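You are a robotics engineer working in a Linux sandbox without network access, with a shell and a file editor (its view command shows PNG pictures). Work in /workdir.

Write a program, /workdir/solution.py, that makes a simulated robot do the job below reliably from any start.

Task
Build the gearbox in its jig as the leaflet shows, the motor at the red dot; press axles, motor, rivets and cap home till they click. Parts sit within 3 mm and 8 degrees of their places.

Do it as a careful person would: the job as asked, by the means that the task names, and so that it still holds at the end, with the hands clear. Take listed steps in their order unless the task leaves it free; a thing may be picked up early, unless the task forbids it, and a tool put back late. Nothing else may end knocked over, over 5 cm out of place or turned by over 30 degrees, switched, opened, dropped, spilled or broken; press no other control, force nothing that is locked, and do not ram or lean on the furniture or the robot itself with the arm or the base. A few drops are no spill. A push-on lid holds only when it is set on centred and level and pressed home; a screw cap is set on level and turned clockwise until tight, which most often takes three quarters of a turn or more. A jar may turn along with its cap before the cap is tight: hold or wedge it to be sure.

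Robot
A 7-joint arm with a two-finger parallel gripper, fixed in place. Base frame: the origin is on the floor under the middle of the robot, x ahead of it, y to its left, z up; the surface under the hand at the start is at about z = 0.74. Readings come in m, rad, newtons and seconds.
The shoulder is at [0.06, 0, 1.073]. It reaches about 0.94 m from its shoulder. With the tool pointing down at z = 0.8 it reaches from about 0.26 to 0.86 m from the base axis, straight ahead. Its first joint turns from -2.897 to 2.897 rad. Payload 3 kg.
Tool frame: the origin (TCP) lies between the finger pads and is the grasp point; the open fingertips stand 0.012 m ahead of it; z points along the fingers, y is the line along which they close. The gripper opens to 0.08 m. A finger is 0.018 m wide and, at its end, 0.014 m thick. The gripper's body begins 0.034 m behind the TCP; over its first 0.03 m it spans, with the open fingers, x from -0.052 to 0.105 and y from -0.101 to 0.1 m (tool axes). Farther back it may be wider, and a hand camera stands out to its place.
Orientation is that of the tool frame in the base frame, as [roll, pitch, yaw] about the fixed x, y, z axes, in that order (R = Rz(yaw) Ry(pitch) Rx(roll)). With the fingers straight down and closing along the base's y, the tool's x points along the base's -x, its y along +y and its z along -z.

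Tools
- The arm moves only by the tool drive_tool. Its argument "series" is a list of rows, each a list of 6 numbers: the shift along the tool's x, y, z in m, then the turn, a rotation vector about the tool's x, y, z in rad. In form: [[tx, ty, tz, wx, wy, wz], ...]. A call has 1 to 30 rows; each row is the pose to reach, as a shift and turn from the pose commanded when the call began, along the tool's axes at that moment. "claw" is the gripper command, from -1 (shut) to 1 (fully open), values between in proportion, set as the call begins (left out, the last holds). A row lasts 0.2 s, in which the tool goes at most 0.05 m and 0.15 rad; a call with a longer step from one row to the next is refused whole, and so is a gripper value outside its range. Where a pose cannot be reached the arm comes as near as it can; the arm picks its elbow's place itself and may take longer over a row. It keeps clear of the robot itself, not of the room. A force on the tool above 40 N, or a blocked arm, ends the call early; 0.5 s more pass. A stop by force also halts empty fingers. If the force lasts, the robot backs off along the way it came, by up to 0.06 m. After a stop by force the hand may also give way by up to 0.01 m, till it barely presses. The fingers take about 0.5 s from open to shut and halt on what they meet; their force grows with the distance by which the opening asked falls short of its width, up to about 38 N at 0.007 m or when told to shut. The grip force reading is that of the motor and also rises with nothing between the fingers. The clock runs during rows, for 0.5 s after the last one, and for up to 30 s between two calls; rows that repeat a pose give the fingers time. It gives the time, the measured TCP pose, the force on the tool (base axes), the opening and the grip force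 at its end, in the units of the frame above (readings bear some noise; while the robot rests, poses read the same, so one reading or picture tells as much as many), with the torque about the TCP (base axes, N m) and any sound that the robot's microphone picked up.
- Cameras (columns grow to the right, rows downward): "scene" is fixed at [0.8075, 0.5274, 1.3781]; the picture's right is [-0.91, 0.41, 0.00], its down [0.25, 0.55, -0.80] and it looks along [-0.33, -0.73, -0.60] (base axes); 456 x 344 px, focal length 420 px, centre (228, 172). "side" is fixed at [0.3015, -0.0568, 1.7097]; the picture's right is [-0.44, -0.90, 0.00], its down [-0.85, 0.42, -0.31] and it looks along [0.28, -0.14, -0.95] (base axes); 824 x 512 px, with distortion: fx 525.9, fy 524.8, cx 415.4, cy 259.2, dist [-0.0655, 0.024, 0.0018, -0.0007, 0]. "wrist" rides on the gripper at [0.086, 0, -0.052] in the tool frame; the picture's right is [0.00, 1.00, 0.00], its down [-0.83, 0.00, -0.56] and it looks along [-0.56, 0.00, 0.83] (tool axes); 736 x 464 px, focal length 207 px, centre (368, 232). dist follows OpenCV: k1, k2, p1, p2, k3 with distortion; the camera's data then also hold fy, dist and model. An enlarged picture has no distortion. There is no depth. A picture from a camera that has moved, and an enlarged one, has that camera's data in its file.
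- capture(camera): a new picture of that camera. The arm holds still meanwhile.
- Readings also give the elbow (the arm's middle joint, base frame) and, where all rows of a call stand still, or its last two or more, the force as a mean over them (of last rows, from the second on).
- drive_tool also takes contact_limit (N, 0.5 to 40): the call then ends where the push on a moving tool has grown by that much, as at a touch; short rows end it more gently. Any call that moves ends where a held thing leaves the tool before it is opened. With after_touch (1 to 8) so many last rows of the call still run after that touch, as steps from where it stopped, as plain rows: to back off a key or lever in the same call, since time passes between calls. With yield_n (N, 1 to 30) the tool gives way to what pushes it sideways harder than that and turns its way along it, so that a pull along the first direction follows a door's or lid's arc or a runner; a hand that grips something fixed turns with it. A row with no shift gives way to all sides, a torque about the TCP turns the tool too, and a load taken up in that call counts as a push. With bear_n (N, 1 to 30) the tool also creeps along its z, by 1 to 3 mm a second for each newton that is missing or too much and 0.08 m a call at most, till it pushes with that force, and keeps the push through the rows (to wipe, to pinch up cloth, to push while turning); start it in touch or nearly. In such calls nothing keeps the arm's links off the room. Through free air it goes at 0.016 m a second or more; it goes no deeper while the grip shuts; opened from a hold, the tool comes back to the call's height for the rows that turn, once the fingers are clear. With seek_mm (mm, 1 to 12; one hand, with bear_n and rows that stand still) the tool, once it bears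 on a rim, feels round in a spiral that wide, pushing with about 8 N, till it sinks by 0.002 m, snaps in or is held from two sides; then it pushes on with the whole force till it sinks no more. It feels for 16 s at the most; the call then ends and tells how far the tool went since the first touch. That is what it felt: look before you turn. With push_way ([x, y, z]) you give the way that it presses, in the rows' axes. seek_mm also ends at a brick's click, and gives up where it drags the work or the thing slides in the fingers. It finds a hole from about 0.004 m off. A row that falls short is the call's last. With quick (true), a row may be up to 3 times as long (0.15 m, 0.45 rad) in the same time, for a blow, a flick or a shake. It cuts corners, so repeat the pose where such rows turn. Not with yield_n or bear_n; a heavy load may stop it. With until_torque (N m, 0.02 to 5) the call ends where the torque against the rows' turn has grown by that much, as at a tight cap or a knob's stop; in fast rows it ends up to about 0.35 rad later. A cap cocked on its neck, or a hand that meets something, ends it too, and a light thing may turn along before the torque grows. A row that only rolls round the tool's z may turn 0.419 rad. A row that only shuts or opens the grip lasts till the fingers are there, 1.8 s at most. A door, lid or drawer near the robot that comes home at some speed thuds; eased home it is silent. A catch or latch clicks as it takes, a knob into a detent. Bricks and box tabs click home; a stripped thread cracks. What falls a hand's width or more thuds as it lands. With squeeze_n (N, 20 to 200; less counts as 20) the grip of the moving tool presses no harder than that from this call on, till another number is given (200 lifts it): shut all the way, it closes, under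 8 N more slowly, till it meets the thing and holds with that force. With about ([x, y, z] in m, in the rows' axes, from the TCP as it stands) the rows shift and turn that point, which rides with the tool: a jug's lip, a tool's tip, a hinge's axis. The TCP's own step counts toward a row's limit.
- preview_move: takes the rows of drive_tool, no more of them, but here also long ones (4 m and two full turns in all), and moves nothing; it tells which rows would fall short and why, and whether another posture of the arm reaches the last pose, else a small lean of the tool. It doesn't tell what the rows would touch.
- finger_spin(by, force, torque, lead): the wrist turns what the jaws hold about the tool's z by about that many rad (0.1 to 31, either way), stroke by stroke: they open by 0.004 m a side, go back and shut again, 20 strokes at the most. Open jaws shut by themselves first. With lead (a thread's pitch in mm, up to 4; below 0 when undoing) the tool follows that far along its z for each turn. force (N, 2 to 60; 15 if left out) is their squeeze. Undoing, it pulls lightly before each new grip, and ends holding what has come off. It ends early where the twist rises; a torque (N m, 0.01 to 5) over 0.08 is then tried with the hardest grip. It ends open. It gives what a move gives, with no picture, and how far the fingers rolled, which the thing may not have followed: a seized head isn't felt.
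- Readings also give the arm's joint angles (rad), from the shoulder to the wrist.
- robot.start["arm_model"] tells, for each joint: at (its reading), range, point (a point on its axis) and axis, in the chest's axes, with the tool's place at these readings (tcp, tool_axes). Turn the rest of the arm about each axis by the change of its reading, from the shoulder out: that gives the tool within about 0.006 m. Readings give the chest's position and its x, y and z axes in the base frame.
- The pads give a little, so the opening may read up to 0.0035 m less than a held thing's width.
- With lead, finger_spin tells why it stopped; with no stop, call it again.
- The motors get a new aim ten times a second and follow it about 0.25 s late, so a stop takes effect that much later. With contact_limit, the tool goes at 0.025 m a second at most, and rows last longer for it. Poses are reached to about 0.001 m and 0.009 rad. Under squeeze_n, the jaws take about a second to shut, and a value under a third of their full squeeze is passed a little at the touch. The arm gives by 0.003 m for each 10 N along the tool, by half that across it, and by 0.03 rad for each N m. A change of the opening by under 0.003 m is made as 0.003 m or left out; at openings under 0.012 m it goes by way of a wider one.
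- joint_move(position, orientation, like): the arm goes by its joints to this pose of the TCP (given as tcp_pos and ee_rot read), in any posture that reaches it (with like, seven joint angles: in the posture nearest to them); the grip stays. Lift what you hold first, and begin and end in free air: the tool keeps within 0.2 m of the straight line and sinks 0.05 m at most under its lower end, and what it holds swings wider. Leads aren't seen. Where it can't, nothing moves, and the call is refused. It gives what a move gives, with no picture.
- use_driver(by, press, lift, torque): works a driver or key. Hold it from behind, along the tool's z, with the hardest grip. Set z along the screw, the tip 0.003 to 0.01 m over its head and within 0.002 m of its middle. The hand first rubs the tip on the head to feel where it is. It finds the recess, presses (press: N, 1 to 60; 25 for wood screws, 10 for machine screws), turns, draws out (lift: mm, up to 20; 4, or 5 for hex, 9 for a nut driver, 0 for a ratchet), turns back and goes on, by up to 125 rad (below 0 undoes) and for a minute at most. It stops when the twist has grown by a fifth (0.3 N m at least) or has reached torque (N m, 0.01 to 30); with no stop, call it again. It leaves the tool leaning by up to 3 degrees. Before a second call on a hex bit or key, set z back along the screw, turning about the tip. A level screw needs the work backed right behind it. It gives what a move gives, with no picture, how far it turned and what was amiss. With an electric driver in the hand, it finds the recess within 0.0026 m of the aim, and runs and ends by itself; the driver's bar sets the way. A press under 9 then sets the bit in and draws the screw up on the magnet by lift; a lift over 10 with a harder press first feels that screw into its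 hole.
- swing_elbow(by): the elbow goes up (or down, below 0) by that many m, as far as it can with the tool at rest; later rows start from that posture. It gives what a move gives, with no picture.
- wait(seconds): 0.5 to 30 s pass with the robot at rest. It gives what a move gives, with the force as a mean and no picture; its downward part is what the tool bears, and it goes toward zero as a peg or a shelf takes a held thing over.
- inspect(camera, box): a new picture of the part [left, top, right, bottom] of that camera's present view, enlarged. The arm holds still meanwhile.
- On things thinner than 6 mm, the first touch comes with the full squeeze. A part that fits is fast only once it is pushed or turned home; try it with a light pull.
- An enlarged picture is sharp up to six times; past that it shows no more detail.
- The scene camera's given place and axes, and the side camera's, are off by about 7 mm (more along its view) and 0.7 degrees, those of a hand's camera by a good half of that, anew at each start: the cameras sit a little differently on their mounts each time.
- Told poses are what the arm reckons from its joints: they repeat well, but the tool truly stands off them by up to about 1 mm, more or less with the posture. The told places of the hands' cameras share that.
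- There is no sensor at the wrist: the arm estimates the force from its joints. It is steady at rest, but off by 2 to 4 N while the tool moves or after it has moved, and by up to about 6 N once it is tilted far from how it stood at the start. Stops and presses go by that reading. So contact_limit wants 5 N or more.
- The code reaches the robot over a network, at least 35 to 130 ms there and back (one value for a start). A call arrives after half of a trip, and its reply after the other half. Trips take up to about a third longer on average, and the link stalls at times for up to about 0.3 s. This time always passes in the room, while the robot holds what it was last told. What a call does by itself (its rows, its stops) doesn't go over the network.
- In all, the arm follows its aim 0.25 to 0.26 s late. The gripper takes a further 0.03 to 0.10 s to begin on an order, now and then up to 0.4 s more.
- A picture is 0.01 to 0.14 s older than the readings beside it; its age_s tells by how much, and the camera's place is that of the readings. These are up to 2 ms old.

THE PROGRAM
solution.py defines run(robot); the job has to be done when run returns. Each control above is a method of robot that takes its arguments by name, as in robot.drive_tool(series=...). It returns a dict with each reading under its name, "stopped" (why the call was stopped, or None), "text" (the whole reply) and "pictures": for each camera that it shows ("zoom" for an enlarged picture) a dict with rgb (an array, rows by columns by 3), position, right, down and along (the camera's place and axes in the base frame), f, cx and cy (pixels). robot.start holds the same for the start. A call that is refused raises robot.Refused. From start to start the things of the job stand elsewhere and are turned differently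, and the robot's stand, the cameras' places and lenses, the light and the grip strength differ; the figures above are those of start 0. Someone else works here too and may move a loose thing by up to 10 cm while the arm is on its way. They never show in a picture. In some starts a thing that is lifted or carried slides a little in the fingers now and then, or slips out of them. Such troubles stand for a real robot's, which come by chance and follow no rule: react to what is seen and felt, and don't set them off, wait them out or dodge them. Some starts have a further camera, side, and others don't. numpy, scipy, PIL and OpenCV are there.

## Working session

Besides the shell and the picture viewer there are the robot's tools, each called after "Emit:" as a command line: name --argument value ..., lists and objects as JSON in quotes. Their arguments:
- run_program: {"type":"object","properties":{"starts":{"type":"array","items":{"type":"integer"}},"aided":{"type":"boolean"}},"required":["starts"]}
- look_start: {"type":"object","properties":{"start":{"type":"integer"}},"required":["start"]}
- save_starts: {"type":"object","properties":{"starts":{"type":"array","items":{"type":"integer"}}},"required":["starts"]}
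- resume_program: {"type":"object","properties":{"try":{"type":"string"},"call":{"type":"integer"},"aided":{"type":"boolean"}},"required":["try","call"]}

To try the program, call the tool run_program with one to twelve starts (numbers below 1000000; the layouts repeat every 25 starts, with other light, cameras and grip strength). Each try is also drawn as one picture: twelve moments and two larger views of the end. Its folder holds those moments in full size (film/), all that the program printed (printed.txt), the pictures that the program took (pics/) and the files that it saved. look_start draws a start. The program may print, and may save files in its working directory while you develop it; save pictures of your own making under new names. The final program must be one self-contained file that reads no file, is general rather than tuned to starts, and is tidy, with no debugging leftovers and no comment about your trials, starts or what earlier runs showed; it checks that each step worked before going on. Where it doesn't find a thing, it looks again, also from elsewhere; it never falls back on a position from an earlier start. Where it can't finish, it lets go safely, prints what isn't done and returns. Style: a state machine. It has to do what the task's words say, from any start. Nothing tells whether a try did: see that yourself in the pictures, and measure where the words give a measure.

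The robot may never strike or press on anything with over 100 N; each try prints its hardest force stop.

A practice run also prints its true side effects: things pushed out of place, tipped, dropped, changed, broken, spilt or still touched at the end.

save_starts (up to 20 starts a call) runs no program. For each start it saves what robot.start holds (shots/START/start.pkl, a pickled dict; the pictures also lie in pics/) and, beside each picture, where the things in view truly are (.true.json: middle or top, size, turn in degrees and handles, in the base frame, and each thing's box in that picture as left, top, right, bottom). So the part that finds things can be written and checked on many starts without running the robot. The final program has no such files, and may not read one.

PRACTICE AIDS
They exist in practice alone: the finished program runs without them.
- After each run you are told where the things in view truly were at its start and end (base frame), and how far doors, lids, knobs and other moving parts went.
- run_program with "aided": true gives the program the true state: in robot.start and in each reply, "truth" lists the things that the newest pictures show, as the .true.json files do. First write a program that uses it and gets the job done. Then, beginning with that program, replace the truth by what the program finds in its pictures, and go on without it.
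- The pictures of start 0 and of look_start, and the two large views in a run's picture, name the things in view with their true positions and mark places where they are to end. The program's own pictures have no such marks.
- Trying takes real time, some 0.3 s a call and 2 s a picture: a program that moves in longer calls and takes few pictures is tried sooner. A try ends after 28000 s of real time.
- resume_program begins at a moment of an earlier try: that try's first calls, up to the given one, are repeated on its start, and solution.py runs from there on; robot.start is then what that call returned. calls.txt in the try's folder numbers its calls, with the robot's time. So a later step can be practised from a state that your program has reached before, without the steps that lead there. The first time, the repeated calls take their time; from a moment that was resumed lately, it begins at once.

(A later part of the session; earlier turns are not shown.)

```bash
cd /workdir; python dev/an.py 054 | cut -c1-400; cat src/a_head.py src/c_models.py src/g_eyes.py
```

```text
== 054_start605 shove4.6,10/10 SHOVE217>SEARCH SEARCH222 
240 axle: L240(.87 t90) shove1.8,10/10 SHOVE247>SEARCH SEARCH251 SEARCH269 L287(.86 t90) holder9.0,42/48 L309(.72 t180) seat0.0,0/0 P11 *
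"""Builds the note feed gearbox in its jig, in the order of the leaflet."""
import itertools
import math
import re
from collections import Counter
from dataclasses import dataclass, replace
from enum import Enum, auto
from functools import cache, cached_property
from operator import itemgetter

import cv2
import numpy as np
from scipy import fft, ndimage
from scipy.spatial.transform import Rotation

MM = 1e-3
DEG = math.pi / 180
EX, EY, EZ = np.eye(3)
first, second = itemgetter(0), itemgetter(1)


# ---------------------------------------------------------------- poses

def unit(v):
    v = np.asarray(v, float)
    return v / (np.linalg.norm(v, axis=-1, keepdims=True) + 1e-12)


def rot(vec):
    return cv2.Rodrigues(np.asarray(vec, float))[0]


def rotvec(R):
    return Rotation.from_matrix(R[:3, :3]).as_rotvec()


def pose(p=(0, 0, 0), R=None):
    T = np.eye(4)
    T[:3, 3] = p
    if R is not None:
        T[:3, :3] = R
    return T


def flat_pose(x, y, z, yaw):
    return pose((x, y, z), rot(EZ * yaw))


def inv(T):
    return pose(-T[:3, :3].T @ T[:3, 3], T[:3, :3].T)


def apply(T, points):
    return np.asarray(points, float) @ T[:3, :3].T + T[:3, 3]


def at(T, x=0.0, y=0.0, z=0.0):
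    """The place of a point that is given in mm in the frame T."""
    return apply(T, np.array([x, y, z]) * MM)


def moved(T, shift):
    return pose(T[:3, 3] + shift, T[:3, :3])


def nudged(T, step):
    """T shifted by step[:3] and turned by step[3:] about its origin, in the parent's axes."""
    return pose(T[:3, 3] + step[:3], rot(step[3:]) @ T[:3, :3])


def line_between(a, b, step, turn=0.14):
    """Poses on the straight way from a to b, no farther apart than a step (m) and a turn (rad)."""
    change = np.r_[b[:3, 3] - a[:3, 3], rotvec(b @ inv(a))]
    count = max(1, math.ceil(np.linalg.norm(change[:3]) / step), math.ceil(np.linalg.norm(change[3:]) / turn))
    return [nudged(a, change * (i + 1) / count) for i in range(count)]


def heading(T):
    return math.atan2(T[1, 0], T[0, 0])


def wrap(angle):
    return (angle + math.pi) % (2 * math.pi) - math.pi


def direction(angle):
    return np.array([math.cos(angle), math.sin(angle), 0.0])


def angle_between(a, b):
    return math.acos(np.clip(np.dot(unit(a), unit(b)), -1, 1))


def frame_along(z, x=None):
    """Axes whose z is given and whose x lies as near to the given one as it can."""
    z = unit(z)
    if x is None or np.linalg.norm(np.cross(z, unit(x))) < 1e-3:
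        x = EX if abs(z[0]) < 0.8 else EY
    y = unit(np.cross(z, x))
    return np.column_stack([np.cross(y, z), y, z])


def distance(a, b):
    return float(np.linalg.norm(np.asarray(a) - np.asarray(b)))


# ---------------------------------------------------------------- the kit (sizes in mm)

AXLE_X = (-30, -6, 18, 42)
BOSS_TOPS = (10, 14, 18, 22)
POSTS = ((-60.5, -21), (-60.5, 21), (60.5, -21), (60.5, 21))
MOTOR_X = -53
AXLE_CUPS = [(-126 + 36 * i, -58) for i in range(4)]
RIVET_CUPS = [(18 + 36 * i, -58) for i in range(4)]
GEAR_PEGS = [(-125 + 50 * i, 55) for i in range(4)]
MOTOR_RING = (-125, -2)
JIG_TOP = 8
RED_DOT = (-82.7, 0, JIG_TOP)
LEAFLET_LEAN = 28 * DEG
SIDES = (-1, 1)
TOP_ONLY, BOTTOM_ONLY, NO_RIMS = (False, True), (True, False), (False, False)
MIRROR = ("pale", "beige", "mat", "dark")


def board_shape():
    shape = Shape(2.0, "beige").box((-155, 155), (-85, 85), (0, 6))
    for place in AXLE_CUPS:
        shape.cone(5.5, 6, 17, *place).ring(2.36, 17, *place)
    for place in RIVET_CUPS:
        shape.cone(4.4, 6, 18, *place).ring(2.4, 18, *place)
    for place in GEAR_PEGS:
        shape.cone(5.8, 6, 14, *place)
    return shape.paint("beige", "dark").cone(9.4, 6, 17, *MOTOR_RING).ring(6.4, 17, *MOTOR_RING)


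def jig_shape():
    shape = Shape(2.0, "pale").box((-87.5, 87.5), (-45.5, 45.5), (0, 8))
    shape.paint("red").cone(4, 7, 8, RED_DOT[0], rims=TOP_ONLY, outline=False).paint("dark", "pale")
    for x, y in itertools.product(SIDES, SIDES):
        for chamfer, zs, rims in ((0, (8, 12), BOTTOM_ONLY), (2, (12, 14), TOP_ONLY)):
            shape.box((54.4 * x, 75.4 * x), ((27.4 + chamfer) * y, 34.4 * y), zs, rims=rims)
            shape.box(((68.4 + chamfer) * x, 75.4 * x), (13.4 * y, 34.4 * y), zs, rims=rims)
    return shape


def case_shape():
    shape = Shape(1.5, "dark").box((-68, 68), (-27, 27), (0, 4))
    shape.box((65.2, 68), (-16, 16), (4, 14), rims=TOP_ONLY)
    shape.box((-64.7, -61), (-10.3, 10.3), (4, 25), rims=TOP_ONLY, uprights=())
    for side in SIDES:
        shape.box((-55, 55), (24.2 * side, 27 * side), (4, 14), rims=TOP_ONLY)
        shape.box((-61, -48), (10.3 * side, 13 * side), (4, 25), rims=TOP_ONLY)
    for place in POSTS:
        shape.cone(5.5, 4, 34, *place).ring(3.1, 34, *place)
    for x, top in zip(AXLE_X, BOSS_TOPS):
        shape.cone(4.1, 4, top, x).ring(2.45, top, x)
    return shape


def plate_shape():
    shape = Shape(1.5, "sky").box((-68, 68), (-27, 27), (0, 3)).ring(11.63, 3, -52).ring(4.76, 3, AXLE_X[3])
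    for place in POSTS:
        shape.ring(2.36, 3, *place)
    for x in AXLE_X[:3]:
        shape.ring(2.03, 3, x)
    return shape


def rest_shape():
    shape = Shape(1.5, "beige").box((-48, 48), (-8, 8), (0, 9))
    for side in SIDES:
        shape.box((30.5 * side, 38.5 * side), (-32, 32), (0, 9))
    return shape


def wheel_shape(colour):
    return Shape(0.8, colour).cone(16.75, 0, 3, outline=False).cone(19, 0, 3, outline=False)


def with_shaft(shape):
    return shape.cone(3.9, 3, 27).cone(2.5, 27, 33)


def axle_shape():
    shape = Shape(0.6, "pale", "thin").cone(0.8, 0, 0.7, r1=1.5).cone(1.5, 32.3, 33, r1=0.8)
    return shape.paint(*MIRROR).cone(1.5, 0.7, 32.3, rims=NO_RIMS)


def motor_shape():
    shape = Shape(0.7, "pale").barrel(10.1, 7.2, 26.7, 31.7).cone(3, 31.7, 33.3)
    for side in SIDES:
        for x in SIDES:
            shape.line((x, 6 * side, 31.9), (x, 6 * side, 34.7))
    shape.paint(*MIRROR).barrel(10.1, 7.2, 7.2, 26.7, rims=BOTTOM_ONLY)
    return shape.paint("brass", "yellow").cone(5.6, 0, 4.9, rims=NO_RIMS)


def rivet_shape():
    shape = Shape(0.5, "dark").cone(1.05, 0, 0.8, r1=1.85, rims=BOTTOM_ONLY).cone(1.85, 0.8, 9, rims=NO_RIMS)
    return shape.cone(4.95, 9, 15).cone(4.95, 15, 16, r1=3.95, rims=TOP_ONLY)


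@dataclass(eq=False)
class Kind:
    """A sort of thing. Its z points up in the gearbox, from its underside."""
    name: str
    shape: Shape
    height: float = 0.0
    width: float = 0.0      # between the pads
    band: tuple = ()        # the stretch of z that the pads may hold
    length: float = 0.0     # of the flat sides that the pads hold; 0 for a small part
    shelf: float = 0.0      # the top of a wheel that the fingers must stay above
    flips: bool = False     # alike at both ends
    flats: bool = False     # a small part that is not round
    glint: tuple = ()       # the pale streak on a mirror-like part that lies: its x upward, half its width, its ends
    toothed: tuple = ()     # a gear's shape with its teeth, as seen from above and from below
    pitch: float = 0.0      # the turn in degrees after which the teeth repeat

    @property
    def round(self):
        return not self.length and not self.flats

    @property
    def tipping(self):
        """The tilt from which it still falls back onto its underside."""
        return math.atan2(self.shape.corners[:, 0].max() / MM, self.height / (5 if self.shelf else 2))

    def seen_from(self, eye):
        return self.toothed[int(eye[2] < 0)] if self.toothed else self.shape

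    @cached_property
    def radius(self):
        """Of the ball about its middle that holds it, in m."""
        return float(np.linalg.norm(self.shape.corners - EZ * self.height / 2 * MM, axis=1).max())


@dataclass(eq=False)
class Thing:
    kind: Kind
    pose: np.ndarray
    score: float = 1.0      # how sure it is that it is there

    @property
    def middle(self):
        return at(self.pose, z=self.kind.height / 2)

    @property
    def solid(self):
        return self.kind.shape, self.pose

    @property
    def blocks(self):
        return [apply(self.pose, block) for block in self.kind.shape.blocks]

    def hides(self, points, eye):
        return self.kind.shape.hides(apply(inv(self.pose), points), apply(inv(self.pose), eye))

    def encloses(self, points):
        points = apply(inv(self.pose), points)
        return self.kind.shape.hides(points, points + 1e-6, grow=0.7 * MM)


def sleeve(colour, height):
    shape = Shape(0.5, colour).cone(5, 0, height).ring(2.7, 0).ring(2.7, height)
    return Kind(colour + " sleeve", shape, height, 9.6, (0, height), flips=True)


BOARD, JIG, REST = Kind("board", board_shape()), Kind("jig", jig_shape()), Kind("plate rest", rest_shape())
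POT = Kind("grease pot", Shape(1.5, "pale", "dark").cone(21, 0, 32, rims=BOTTOM_ONLY).paint("yellow").cone(22, 32, 42), 42)
CASE = Kind("case", case_shape(), 34, 54, (1, 14), length=110)
POST = Kind("post", Shape().cone(5.5, 25, 34), 34, 11, (25, 34), shelf=25)
PLATE = Kind("plate", plate_shape(), 3, 54, (0, 3), length=136)
AXLE = Kind("axle", axle_shape(), 33, 3, (1, 32), flips=True, glint=(0, 1.2, 1, 32))
GUARD = Kind("room round an axle", Shape().cone(3, 0, 34.5))
GEAR = Kind("white gear", wheel_shape("pale").cone(4.75, 3, 7.5, outline=False).ring(7, 7.5).ring(1.7, 7.5),
            7.5, 10.5, (3, 7.5), shelf=3, pitch=30,
            toothed=(Shape(0.8).teeth(36, 0, 3, 0.5).teeth(12, 3, 7.5, feet=False).ring(1.7, 7.5),
                     Shape(0.8).teeth(36, 3, 0, 0.5).ring(1.7, 0)))
OUTPUT = Kind("output gear", with_shaft(wheel_shape("orange")), 33, 7.8, (3, 27), shelf=3, pitch=10,
              toothed=(with_shaft(Shape(0.8).teeth(36, 0, 3)), with_shaft(Shape(0.8).teeth(36, 3, 0))))
PINION = replace(GEAR, toothed=(Shape(0.8).teeth(12, 3, 7.5, feet=False).cone(19, 0, 3, rims=NO_RIMS, outline=False),) * 2)
WHEEL = Kind("wheel", GEAR.shape, 7.5, 35, (0, 3))
MOTOR = Kind("motor", motor_shape(), 32, 20, (8, 31.5), flats=True, glint=(7.2, 6.5, 7.5, 26.7))
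SLEEVES = [sleeve("red", 16), sleeve("yellow", 12), sleeve("blue", 8)]
RIVET = Kind("rivet", rivet_shape(), 16, 9.5, (9, 16))
ROLLER = Kind("roller", Shape(0.8, "dark").cone(10.9, 0, 12).ring(4.6, 0).ring(4.6, 12), 12, 21, (0, 12), flips=True)
CAP = Kind("cap", Shape(0.6, "green").cone(7, 0, 8).cone(7, 8, 9, r1=6, rims=TOP_ONLY).ring(2.7, 0), 9, 14, (0, 8.5))

# A finger, with x outward from its pad and y toward its tip: what it hides, and the edges that show best.
FINGER = Shape().box((0, 14.5), (-6.5, 11.5), (-9, 9)).prism([(8, -6), (12, -40), (28, -40), (28, -20), (15, -5)], -11, 11)
PALM = Shape().box((-53, 22), (-104, 104), (-100, -34))




# ---------------------------------------------------------------- the hand's camera

def finger_poses(tool, gap):
    return [tool @ pose((0, side * gap / 2, 0), np.column_stack([side * EY, EZ, side * EX])) for side in SIDES]


def finger_edges(gap):
    """The edges of the fingertips that show best, in the tool's frame."""
    shape = Shape(0.5)
    for side, ends in itertools.product(SIDES, (
            ((8, 1.5, 10.3), (8, 12.5, 10.3)), ((8.75, 9.35, -5), (8.75, 9.35, 8)), ((8.75, 14.2, -5), (8.75, 14.15, 7)),
            ((8.75, 2, -5.5), (8.75, 8, -5.5)), ((-8.75, 1.5, -5.5), (-8.75, 7.5, -5.5)), ((7, 8.1, -5.5), (-7, 8.1, -5.5)))):
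        shape.line(*((x, side * (y + gap / 2 / MM), z) for x, y, z in ends))
    return shape


class Eyes:
    """Takes pictures with the wrist camera and knows how that camera truly sits on the hand."""

    def __init__(self, robot, arm):
        self.robot, self.arm = robot, arm
        self.lens = View(robot.start["pictures"]["wrist"])
        self.mount = inv(arm.pose) @ self.lens.told
        self.fix = np.eye(4)
        self.gains = np.ones(3, np.float32)
        self.adopt(self.lens)

    def camera(self, tool):
        return tool @ self.mount @ self.fix

    def adopt(self, view):
        """Ties a view to the arm's reading, from which the camera's own told place stands off a little."""
        view.tool, view.gap = self.arm.pose, self.arm.gap
        view.told = view.tool @ self.mount
        view.hand = [(FINGER, T) for T in finger_poses(view.tool, view.gap)] + [(PALM, view.tool)]
        return self.correct(view)

    def correct(self, view):
        view.pose = view.told @ self.fix
        view.gains = self.gains
        return view

    def look(self, points, margin=0.0):
        """An enlarged picture that shows the points with a margin (m) round them."""
        local = apply(inv(self.camera(self.arm.pose)), np.atleast_2d(points))
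        pixels, size = self.lens.pixels(local) + 0.5, np.array(self.lens.size)
        span = np.ptp(pixels, axis=0) + 2 * margin * self.lens.f / np.median(local[:, 2])
        span = size * np.clip((span / size).max(), 1 / 6, 1)
        corner = np.clip((pixels.min(0) + pixels.max(0) - span) / 2, 0, size - span)
        reply = self.robot.inspect(camera="wrist", box=[*map(float, corner), *map(float, corner + span)])
        return self.adopt(View(reply["pictures"]["zoom"]))

    def look_down(self):
        """The part of the picture that is free of the hand."""
        width, height = self.lens.size
        box = np.array([0.206 * width, 0.037 * height, 0.794 * width, 0.625 * height])
        return self.adopt(View(self.robot.inspect(camera="wrist", box=box.tolist())["pictures"]["zoom"]))

    def look_at_fingers(self):
        view = self.look(np.vstack([apply(T, FINGER.blocks[0]) for T in finger_poses(self.arm.pose, self.arm.gap)]), 0.012)
        view.hand = []
        return view

    def fit_place(self, views):
        """Finds the camera's place on the hand from the fingers in a narrow and a wide opening."""
        shapes = [finger_edges(view.gap) for view in views]

        def scene(x, count=len(views)):
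            return [(v, s, v.tool, (), v.told @ pose(x, self.fix[:3, :3])) for v, s in zip(views[:count], shapes)]

        best = (self.fix[:3, 3], 0.0)
        for shift in sorted(itertools.product(range(-12, 13, 3), range(-12, 13, 3), (0, -8, 8)), key=np.linalg.norm):
            fit = fit_edges(lambda x: scene(x, 1), self.fix[:3, 3] + np.array(shift) * MM, [5 * MM] * 3, (2, 1.2, 0.7, 0.4))
            best = max(best, fit, key=second)
            if best[1] > 0.8:
                break
        self.fix[:3, 3], met = fit_edges(scene, best[0], [5 * MM] * 3, (1.5, 1, 0.6, 0.4, 0.25, 0.15))
        return met

    def fit_turn(self, views, things, widths):
        """Finds the camera's turn on the hand from things that lie flat, and corrects their poses."""
        def poses(x):
            return [nudged(thing.pose, np.r_[step[:3], 0, 0, step[3]]) for thing, step in zip(things, x[3:].reshape(-1, 4))]

        def scene(x):
            fix = nudged(self.fix, np.r_[0, 0, 0, x[:3]])
            return [(v, thing.kind.shape, T, (), v.told @ fix) for thing, T in zip(things, poses(x)) for v in views]

        spread = np.r_[[0.5 * DEG] * 3, [8 * MM, 8 * MM, 4 * MM, 3 * DEG] * len(things)]
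        x, met = fit_edges(scene, np.zeros(len(spread)), spread, widths)
        self.fix = nudged(self.fix, np.r_[0, 0, 0, x[:3]])
        for thing, T in zip(things, poses(x)):
            thing.pose = T
        for view in views:
            self.correct(view)
        return met

    def balance(self, views, board):
        """Sets the colour gains from the board's known colour."""
        points = grid(board.pose, (-140, 140), (-40, 30), 4, 6)
        seen = np.vstack([sample(v.rgb, v.project(points))[v.holds(v.project(points))] for v in views])
        self.gains[:] = BOARD_RGB / np.median(seen, axis=0)
```

```bash
cd /workdir; cat src/d_view.py src/e_arm.py
```

```text
# ---------------------------------------------------------------- pictures and model fitting

# The usual ln(red / green), ln(blue / green) and brightness of each colour, then how widely each varies.
COLOURS = (
    ("mat", -0.83, -0.10, 65, 0.22, 0.13, 0.55),
    ("mat", -0.42, -0.10, 75, 0.13, 0.08, 0.40),
    ("beige", 0.11, -0.26, 130, 0.07, 0.08, 0.42),
    ("beige", 0.15, -0.32, 55, 0.08, 0.09, 0.35),
    ("pale", 0.02, -0.08, 160, 0.07, 0.07, 0.40),
    ("dark", 0.0, -0.03, 38, 0.15, 0.11, 0.42),
    ("sky", -0.27, 0.11, 144, 0.08, 0.07, 0.35),
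    ("orange", 0.73, -1.15, 170, 0.17, 0.35, 0.50),
    ("red", 1.15, -0.10, 150, 0.35, 0.17, 0.50),
    ("yellow", 0.18, -1.35, 165, 0.09, 0.35, 0.45),
    ("brass", 0.25, -0.75, 140, 0.08, 0.20, 0.50),
    ("blue", -0.55, 0.59, 130, 0.20, 0.18, 0.50),
    ("green", -0.88, -0.68, 95, 0.25, 0.16, 0.45))
BOARD_RGB = (160, 144, 113)
TABLE = 0.74


def chroma(rgb):
    """Logarithms of red and of blue over green, and the brightness."""
    logs = np.log(rgb.astype(np.float32) + 4)
    return logs[..., 0] - logs[..., 1], logs[..., 2] - logs[..., 1], rgb.max(-1)


def fill_hull(image, pixels, value=1):
    outline = cv2.convexHull(np.round(np.clip(pixels, -1e4, 1e4) * 16).astype(np.int32))
    cv2.fillConvexPoly(image, outline, value, shift=4)


def disc(radius):
    return cv2.getStructuringElement(cv2.MORPH_ELLIPSE, (2 * round(radius) + 1,) * 2)


class View:
    """One picture with the camera that took it."""

    def __init__(self, picture):
        self.rgb = picture["rgb"]
        self.size = self.rgb.shape[1::-1]
        self.f = picture["f"]
        self.centre = np.array([picture["cx"], picture["cy"]]) - 0.5
        axes = np.column_stack([picture["right"], picture["down"], picture["along"]])
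        self.told = pose(picture["position"], Rotation.from_matrix(axes).as_matrix())
        self.pose = self.told
        self.hand = []
        self.gains = np.ones(3, np.float32)
        self.weight = np.float32(1)     # how much each pixel counts in the search for parts

    @cached_property
    def light(self):
        return cv2.GaussianBlur((self.rgb.astype(np.float32) / 255) ** 2.2, (0, 0), 0.7)

    @cached_property
    def labels(self):
        red, blue, bright = chroma(cv2.GaussianBlur(self.rgb.astype(np.float32), (0, 0), 0.9) * self.gains)
        level = np.log(bright + 1)
        return np.argmin([((red - r) / dr) ** 2 + ((blue - b) / db) ** 2 + ((level - math.log(v)) / dv) ** 2
                          + 2 * math.log(dr * db * dv) for _, r, b, v, dr, db, dv in COLOURS], 0).astype(np.uint8)

    @cached_property
    def thin(self):
        """Where something as thin as an axle shows: as a pale streak, and in whatever colour it mirrors."""
        width = self.f * 3 * MM * -self.pose[2, 2] / (self.eye[2] - TABLE)
        level = np.uint8(70 * np.log(cv2.GaussianBlur(self.rgb.astype(np.float32), (0, 0), width / 12) / 8 + 1))
        contrast = cv2.absdiff(level, cv2.medianBlur(level, 2 * round(2 * width) + 1)).max(2)
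        contrast = np.float32(cv2.morphologyEx(contrast, cv2.MORPH_CLOSE, disc(width / 4)))
        streak = cv2.morphologyEx(self.mask("pale"), cv2.MORPH_TOPHAT, np.ones((round(2 * width),) * 2))
        return streak, np.clip(contrast / 10 - 0.6, 0, 1)

    def mask(self, *colours):
        return np.array([row[0] in colours for row in COLOURS], np.float32)[self.labels]

    def covered(self, blocks, grow=1, counted=itertools.repeat(True)):
        """Which pixels some convex blocks cover; one that is not counted hides those before it in the list."""
        image = np.zeros(self.size[::-1], np.uint8)
        for block, value in zip(blocks, counted):
            if ((block - self.eye) @ self.pose[:3, 2]).min() > 5 * MM:
                fill_hull(image, self.project(block), int(value))
        return cv2.dilate(image, disc(grow)) > 0

    def outlined(self, things, margin):
        """Which pixels lie within a margin (m) of the edges of some things."""
        image = np.zeros(self.size[::-1], np.uint8)
        for thing in things:
            covers = [other.solid for other in things if other.kind.length and other is not thing]
            points, pixels, _ = seen_edges(self, *thing.solid, covers, hand=False)
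            for pixel, far in zip(pixels.round().astype(int), np.linalg.norm(apply(thing.pose, points) - self.eye, axis=1)):
                cv2.circle(image, pixel, round(self.f * margin / far + 0.5), 1, -1)
        return image > 0

    @property
    def eye(self):
        return self.pose[:3, 3]

    def pixels(self, in_camera):
        return self.f * in_camera[..., :2] / np.maximum(in_camera[..., 2:], 1e-4) + self.centre

    def project(self, points):
        return self.pixels(apply(inv(self.pose), points))

    def rays(self, pixels):
        flat = (np.asarray(pixels, float) - self.centre) / self.f
        return np.concatenate([flat, np.ones_like(flat[..., :1])], -1) @ self.pose[:3, :3].T

    def on_level(self, pixels, z):
        rays = self.rays(pixels)
        return self.eye + rays * ((z - self.eye[2]) / np.minimum(rays[..., 2:], -1e-3))

    def holds(self, pixels, margin=2):
        return ((pixels > margin) & (pixels < np.array(self.size) - 1 - margin)).all(-1)

    def unchanged(self, earlier, z):
        """Which pixels look as they did in an earlier view from the same place."""
        pixels = np.dstack(np.meshgrid(*map(np.arange, self.size)))
        then = sample(earlier.light, earlier.project(self.on_level(pixels, z)))
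        then *= np.median(self.light[::4, ::4] / (then[::4, ::4] + 1e-4), axis=(0, 1))
        least, most = cv2.erode(then, disc(2)) / 1.25 - 0.004, cv2.dilate(then, disc(2)) * 1.25 + 0.004
        return cv2.dilate(cv2.erode(np.uint8(((self.light > least) & (self.light < most)).all(-1)), disc(5)), disc(4)) > 0


def sample(image, pixels):
    pixels = np.ascontiguousarray(pixels, np.float32)
    return cv2.remap(image, pixels[..., 0], pixels[..., 1], cv2.INTER_LINEAR, borderMode=cv2.BORDER_REPLICATE)


def seen_edges(view, shape, T, others=(), camera=None, hand=True):
    """The edge points of a shape at T that a view shows, with their pixels and their normals there."""
    camera = view.pose if camera is None else camera
    eye = apply(inv(T), camera[:3, 3])
    points, tangents = shape.edges(eye)
    to_camera = inv(camera) @ T
    pixels = view.pixels(apply(to_camera, points))
    keep = view.holds(pixels, 4) & ~shape.hides(points, eye)
    for other, place in itertools.chain(view.hand if hand else (), others):
        relative = inv(place) @ T
        keep[keep] = ~other.hides(apply(relative, points[keep]), apply(relative, eye), 0.2 * MM)
    points, pixels = points[keep], pixels[keep]
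    along = view.pixels(apply(to_camera, points + 1e-4 * tangents[keep])) - pixels
    length = np.linalg.norm(along, axis=1)
    keep = length > 0.25 * 1e-4 * view.f / np.linalg.norm(eye - points, axis=1)
    return points[keep], pixels[keep], (along / length[:, None])[keep][:, ::-1] * (1, -1)


def edge_peaks(view, pixels, normals, reach, count=4):
    """The strongest edges along each normal: their offsets in pixels, and their strengths from 0 to 1."""
    step = max(0.5, reach / 24)
    offsets = np.arange(-math.ceil(reach / step) - 2, math.ceil(reach / step) + 3) * step
    line = pixels[:, None] + offsets[None, :, None] * normals[:, None]
    across = (normals[:, ::-1] * (1, -1))[:, None]
    colour = sum(sample(view.light, line + side * across) for side in (-2, -1, 0, 1, 2)) / 5
    colour = cv2.GaussianBlur(colour, (5, 1), 0.9)
    change = np.linalg.norm(colour[:, 2:] - colour[:, :-2], axis=2) / min(step, 1.0)
    level = colour[:, 1:-1].mean(2) + 1e-4
    relative = change / (2.2 * (level + 0.08 * level ** 0.55))
    left, middle, right = change[:, :-2], change[:, 1:-1], change[:, 2:]
    height = np.where((middle >= left) & (middle > right), relative[:, 1:-1], 0)
    best = np.argsort(-height, axis=1)[:, :count]
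    left, middle, right, height = (np.take_along_axis(a, best, 1) for a in (left, middle, right, height))
    shift = 0.5 * (left - right) / np.minimum(left - 2 * middle + right, -1e-6)
    floor = 0.035 + 1.5 * np.percentile(relative, 25)
    strength = height ** 3 / (height ** 3 + floor ** 3) * (0.7 + 0.3 * height / (height.max(1, keepdims=True) + 1e-6))
    return offsets[best + 2] + np.clip(shift, -1, 1) * step, strength


def fit_edges(scene, start, spread, widths):
    """Fits parameters so that model edges meet picture edges.

    scene(x) lists (view, shape, pose, others, camera pose); start and spread are the prior; widths are
    the search widths in mm, round by round. Returns the parameters and the share of edges that were met.
    """
    x = np.array(start, float)
    spread = np.asarray(spread, float)
    met = 0.0
    for width in widths:
        items = scene(x)
        probes = [scene(x + 1e-5 * e) for e in np.eye(len(x))]
        groups = []
        for k, (view, shape, T, others, camera) in enumerate(items):
            points, pixels, normals = seen_edges(view, shape, T, others, camera)
            if len(points) < 4:
                continue
            scale = view.f * MM / np.median(apply(inv(camera) @ T, points)[:, 2])
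            sigma = max(width * scale, 1.0)
            slopes = [((view.pixels(apply(inv(p[k][4]) @ p[k][2], points)) - pixels) * normals).sum(1) / 1e-5
                      for p in probes]
            groups.append((np.column_stack(slopes), *edge_peaks(view, pixels, normals, 2.5 * sigma),
                           np.full(len(points), sigma)))
        if not groups:
            return x, 0.0
        J, peaks, strength, sigma = (np.concatenate(g) for g in zip(*groups))
        step = np.zeros(len(x))
        for _ in range(4):
            miss = peaks - (J @ step)[:, None]
            likely = strength * np.exp(-0.5 * (miss / sigma[:, None]) ** 2)
            weights = likely / (likely.sum(1, keepdims=True) + 0.25)
            total = weights.sum(1) / sigma ** 2
            A = J.T @ (J * total[:, None]) + np.diag(spread ** -2.0)
            b = J.T @ ((weights * peaks).sum(1) / sigma ** 2) + (start - x) / spread ** 2
            step = np.linalg.solve(A, b)
        x = x + step
        met = float(likely.max(1).mean())
    return x, met


def fit_pose(views, kind, T, spread, widths, others=(), axes=np.eye(3)):
    """Fits a thing's pose; spread is the prior in mm and degrees, along and about the axes.

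    How large a thing looks tells its distance only to a hundredth, so a lone camera may move along its view.
    A gear's teeth are fitted too, but how they stand is no part of its pose.
    """
    centre = at(T, z=kind.height / 2)
    spread = np.r_[np.array(spread[:3]) * MM, np.array(spread[3:]) * DEG,
                   0.01 if len(views) == 1 else 1e-6, 5 * DEG if kind.toothed else 1e-6]

    def placed(x):
        return pose(centre + axes @ x[:3], rot(axes @ x[3:6])) @ moved(T, -centre)

    def scene(x):
        return [(v, kind.seen_from(apply(inv(T), v.eye)), placed(x) @ flat_pose(0, 0, 0, x[7]), others,
                 moved(v.pose, x[6] * (centre - v.eye))) for v in views]

    x, met = max((fit_edges(scene, np.r_[np.zeros(7), phase * DEG], spread, widths)
                  for phase in np.arange(0, max(kind.pitch, 1), 3.34)), key=second)
    return placed(x), met
# ---------------------------------------------------------------- the arm

DOWN = np.diag([-1.0, 1.0, -1.0])
HALF_BALL = np.vstack([circle(8), circle(6) * 0.7 - 0.7 * EZ, -EZ])


def turn_matrices(axis, angles):
    K = np.cross(np.eye(3), axis)
    return np.eye(3) + np.sin(angles)[:, None, None] * K + (1 - np.cos(angles))[:, None, None] * (K @ K)


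def tool_axes(yaw, lean=(0.0, 0.0, 0.0)):
    """The fingers point down, with the camera on the side of -x turned by yaw; then the tool turns by lean."""
    return rot(lean) @ rot(EZ * yaw) @ DOWN


def yaw_and_lean(R):
    across = np.cross(-EZ, R[:3, 2])
    lean = unit(across) * angle_between(-EZ, R[:3, 2])
    return heading(rot(-lean) @ R[:3, :3] @ DOWN), lean


class Kinematics:
    """The arm's joints, from the model that the robot gives of itself."""

    def __init__(self, start):
        model = start["arm_model"]
        chest = pose(start["chest position"], np.array(start["chest axes"]).T)
        self.rest = np.array(model["at"])
        self.limits = np.array(model["range"])
        self.points = apply(chest, model["point"])
        self.axes = unit(np.array(model["axis"]) @ chest[:3, :3].T)
        self.tool = chest @ pose(model["tcp"], Rotation.from_matrix(np.array(model["tool_axes"]).T).as_matrix())
        self.shoulder = self.points[0]

    def forward(self, q):
        """The tool's axes and place, and each joint's point and axis, for rows of joint angles."""
        R, p = np.tile(np.eye(3), (len(q), 1, 1)), np.zeros((len(q), 3))
        points, axes = [], []
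        for point, axis, angles in zip(self.points, self.axes, (q - self.rest).T):
            points.append(R @ point + p)
            axes.append(R @ axis)
            R = R @ turn_matrices(axis, angles)
            p = points[-1] - R @ point
        return R @ self.tool[:3, :3], R @ self.tool[:3, 3] + p, np.stack(points, 1), np.stack(axes, 1)

    def bearing(self, p):
        return np.arctan2(p[..., 1] - self.shoulder[1], p[..., 0] - self.shoulder[0])

    def wrist_skin(self, q):
        """Points on the wrist and the forearm's end, which bulges to one side, for rows of joint angles.

        Rather than roll the forearm far, the arm may swing its elbow; the bulge can then come to lie lowest.
        """
        R, p, points, axes = self.forward(q)
        wrist, along = points[:, 5], R[:, :, 2]
        downhill = unit(along * along[:, 2:] - EZ + 1e-6) * (np.abs(q[:, 4:5]) > 1.2)
        balls = [(wrist + t * (points[:, 3] - wrist), 75) for t in (0.0, 0.25, 0.5)]
        balls += [(wrist + 0.085 * axes[:, 5], 52), (p - 0.207 * along + 0.122 * downhill, 46)]
        return np.concatenate([centre[:, None] + radius * MM * HALF_BALL for centre, radius in balls], 1)

    def solve(self, goals):
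        """Joint angles with the elbow up, and their least distance from a limit."""
        goals = np.asarray(goals)
        bearing = self.bearing(goals[:, :3, 3] - 0.2 * goals[:, :3, 2])
        q = np.tile([0.0, 0.5, 0.0, 1.7, 0.0, 0.95, 0.0], (len(goals), 1))
        q[:, 0] = bearing
        q[:, 6] = bearing - np.arctan2(-goals[:, 1, 0] - goals[:, 0, 1], goals[:, 1, 1] - goals[:, 0, 0])
        free = [0, 1, 3, 4, 5, 6]
        for _ in range(16):
            R, p, points, axes = self.forward(q)
            miss = np.hstack([goals[:, :3, 3] - p,
                              0.3 * Rotation.from_matrix(goals[:, :3, :3] @ R.transpose(0, 2, 1)).as_rotvec()])
            J = np.concatenate([np.cross(axes, p[:, None] - points), 0.3 * axes], 2)[:, free]
            step = np.linalg.solve(J @ J.transpose(0, 2, 1) + 1e-4 * np.eye(6), J @ miss[..., None])[..., 0]
            q[:, free] += step / np.maximum(1, np.abs(step).max(1, keepdims=True) / 0.4)
            q[:, 3] = np.maximum(q[:, 3], 0.5)
        middle = self.limits.mean(1)
        q = middle + wrap(q - middle)
        room = np.minimum(q - self.limits[:, 0], self.limits[:, 1] - q).min(1)
        room = np.minimum(room, q[:, 3] - 0.55)
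        return q, np.where(np.linalg.norm(miss, axis=1) < 1e-3, room, -1.0)


class Arm:
    """Moves the tool through poses in the base frame and keeps track of the pose that it aims at."""

    def __init__(self, robot):
        self.robot = robot
        self.joints = Kinematics(robot.start)
        self.reading = robot.start
        self.aim = self.pose
        self.doubt = 1.0        # the aim's variance as a share of one reading's
        self.asked = self.gap   # the opening that was last asked for
        self.clicked = False    # whether a part has snapped in since this was last cleared
        self.popped = False     # whether a part has come out of its snap since then
        self.blocked = False    # whether the last call ended with a link of the arm against something

    @property
    def pose(self):
        return pose(self.reading["tcp_pos"], Rotation.from_euler("xyz", self.reading["ee_rot"]).as_matrix())

    @property
    def gap(self):
        return self.reading["finger_gap"]

    def drive(self, poses, gap=None, loaded=False, **options):
        """One call through the poses; tells why it was stopped, if it was."""
        steps = [inv(self.aim) @ T for T in poses]
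        if gap is not None:
            self.asked = gap
            options["claw"] = float(np.clip(gap / 0.04 - 1, -1, 1))
        self.reading = self.robot.drive_tool(series=[[*S[:3, 3], *rotvec(S)] for S in steps], **options)
        for sound in re.findall("snap|click|pop", str(self.reading.get("heard"))):
            self.popped |= sound == "pop" and not self.clicked
            self.clicked = sound != "pop"
        stopped, now = self.reading["stopped"], self.pose
        self.blocked = "blocked" in str(stopped)
        pressed = loaded or "contact_limit" in options
        self.doubt += (distance(self.aim[:3, 3], poses[-1][:3, 3]) / 0.22) ** 2
        if not stopped and not pressed and self.off(poses[-1]) > 1:
            stopped = "fell short"
        if stopped:
            self.aim, self.doubt = now, 2.0
        elif pressed:
            self.aim = poses[-1]
        else:
            share = self.doubt / (self.doubt + 1)
            error = np.r_[now[:3, 3] - poses[-1][:3, 3], rotvec(now @ inv(poses[-1]))]
            self.aim, self.doubt = nudged(poses[-1], share * error), share + 0.03
        return stopped

    def off(self, T):
        """How far the tool stands from a pose, as a share of what is usual at most."""
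        now = self.pose
        return max(distance(now[:3, 3], T[:3, 3]) / (3 * MM), np.linalg.norm(rotvec(now @ inv(T))) / (1.5 * DEG))

    def follow(self, poses, **options):
        poses = [T for a, b in zip([self.aim, *poses], poses) for T in line_between(a, b, 0.045)]
        while poses:
            turned = np.cumsum([np.linalg.norm(rotvec(inv(a) @ b)) for a, b in zip([self.aim] + poses, poses)])
            count = min(30, int((turned < 2.8).sum()))
            stopped = self.drive(poses[:count], **options)
            if stopped:
                return stopped
            poses = line_between(self.aim, poses[count], 0.045) + poses[count + 1:] if poses[count:] else []
        return None

    def path(self, goals, speed=0.04):
        """Evenly timed poses from the present aim through the goals, setting off and arriving gently."""
        stations = [self.aim, *goals]
        q = self.joints.solve(stations)[0]
        q[0] = self.reading["joint angles"]
        knots = []
        for T, angles in zip(stations, q):
            yaw, lean = yaw_and_lean(T)
            unwound = angles[0] + angles[2] - angles[6]
            offset = T[:3, 3] - self.joints.shoulder
            knots.append([math.hypot(*offset[:2]), self.joints.bearing(T[:3, 3]), offset[2],
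                          unwound + wrap(yaw - unwound), *lean[:2]])
        knots = np.array(knots)
        change = np.diff(knots, axis=0)
        shift = np.hypot(np.hypot(change[:, 0], change[:, 2]), change[:, 1] * np.maximum(knots[1:, 0], knots[:-1, 0]))
        turn = np.abs(change[:, 3]) + np.linalg.norm(change[:, 4:], axis=1)
        rows = np.maximum(np.maximum(shift / speed, turn / 0.135), 1e-3)
        times = np.r_[0, np.cumsum(rows)]
        count = math.ceil(times[-1])
        even = np.linspace(0, times[-1], count + 1)
        eased = np.convolve(np.r_[0, even, times[-1], times[-1]], [0.25, 0.5, 0.25], "valid")
        poses = []
        for t in eased:
            reach, bearing, height, yaw, *lean = (np.interp(t, times, column) for column in knots.T)
            poses.append(pose(self.joints.shoulder + reach * direction(bearing) + height * EZ, tool_axes(yaw, (*lean, 0))))
        return poses

    def move(self, *goals, speed=0.04, rest=0, **options):
        poses = self.path(goals, speed)
        return self.follow(poses + poses[-1:] * rest, **options)

    def creep(self, goal, limit=8.0, step=1.0 * MM):
        """Goes straight to a pose in short rows; stops at a touch."""
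        return self.follow(line_between(self.aim, goal, step), contact_limit=limit)

    @property
    def contorted(self):
        """Whether the elbow has swung far out or the wrist has flipped over."""
        q = self.reading["joint angles"]
        return abs(q[2]) > 1.1 or q[5] < 0.05 and abs(q[4]) > 1.1

    @property
    def wrist_bend(self):
        """The turn of the tool that would straighten a wrist which is bent backward."""
        q = np.array([self.reading["joint angles"]])
        return self.joints.forward(q)[3][0, 5] * max(-q[0, 5], 0.0)

    def unwind(self, T):
        """Goes to a pose by the joints, into the usual posture. Tells whether it could."""
        try:
            self.reading = self.robot.joint_move(position=T[:3, 3].tolist(), like=self.joints.solve([T])[0][0].tolist(),
                                                 orientation=Rotation.from_matrix(T[:3, :3]).as_euler("xyz").tolist())
        except self.robot.Refused:
            return False
        self.aim, self.doubt = self.pose, 2.0
        return not self.reading["stopped"]

    def press(self, force, travel):
        """Presses down till it clicks, has gone so far or bears with the force; then takes the load off.

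        Under a load the tool gives way upward and outward, so the aim goes down and inward.
        """
        start, top, unloaded = self.aim, self.pose[2, 3], self.reading["force"][2]
        inward = -direction(self.joints.bearing(start[:3, 3]))
        depth = sunk = 0.0
        for _ in range(9):
            missing = force - (self.reading["force"][2] - unloaded)
            if missing < 1.5 or self.clicked or sunk > travel:
                break
            depths = depth + min(0.35 * missing, 4.0) * MM * np.array([0.3, 0.65, 1, 1])
            if self.drive([moved(start, 0.25 * (d - sunk) * inward - d * EZ) for d in depths], loaded=True):
                return top - self.pose[2, 3]
            depth, sunk = depths[-1], top - self.pose[2, 3]
        self.drive([moved(start, -sunk * EZ)] * 2, loaded=True)
        return sunk

    def grip(self, gap):
        return self.drive([self.aim], gap=gap, loaded=True)
```

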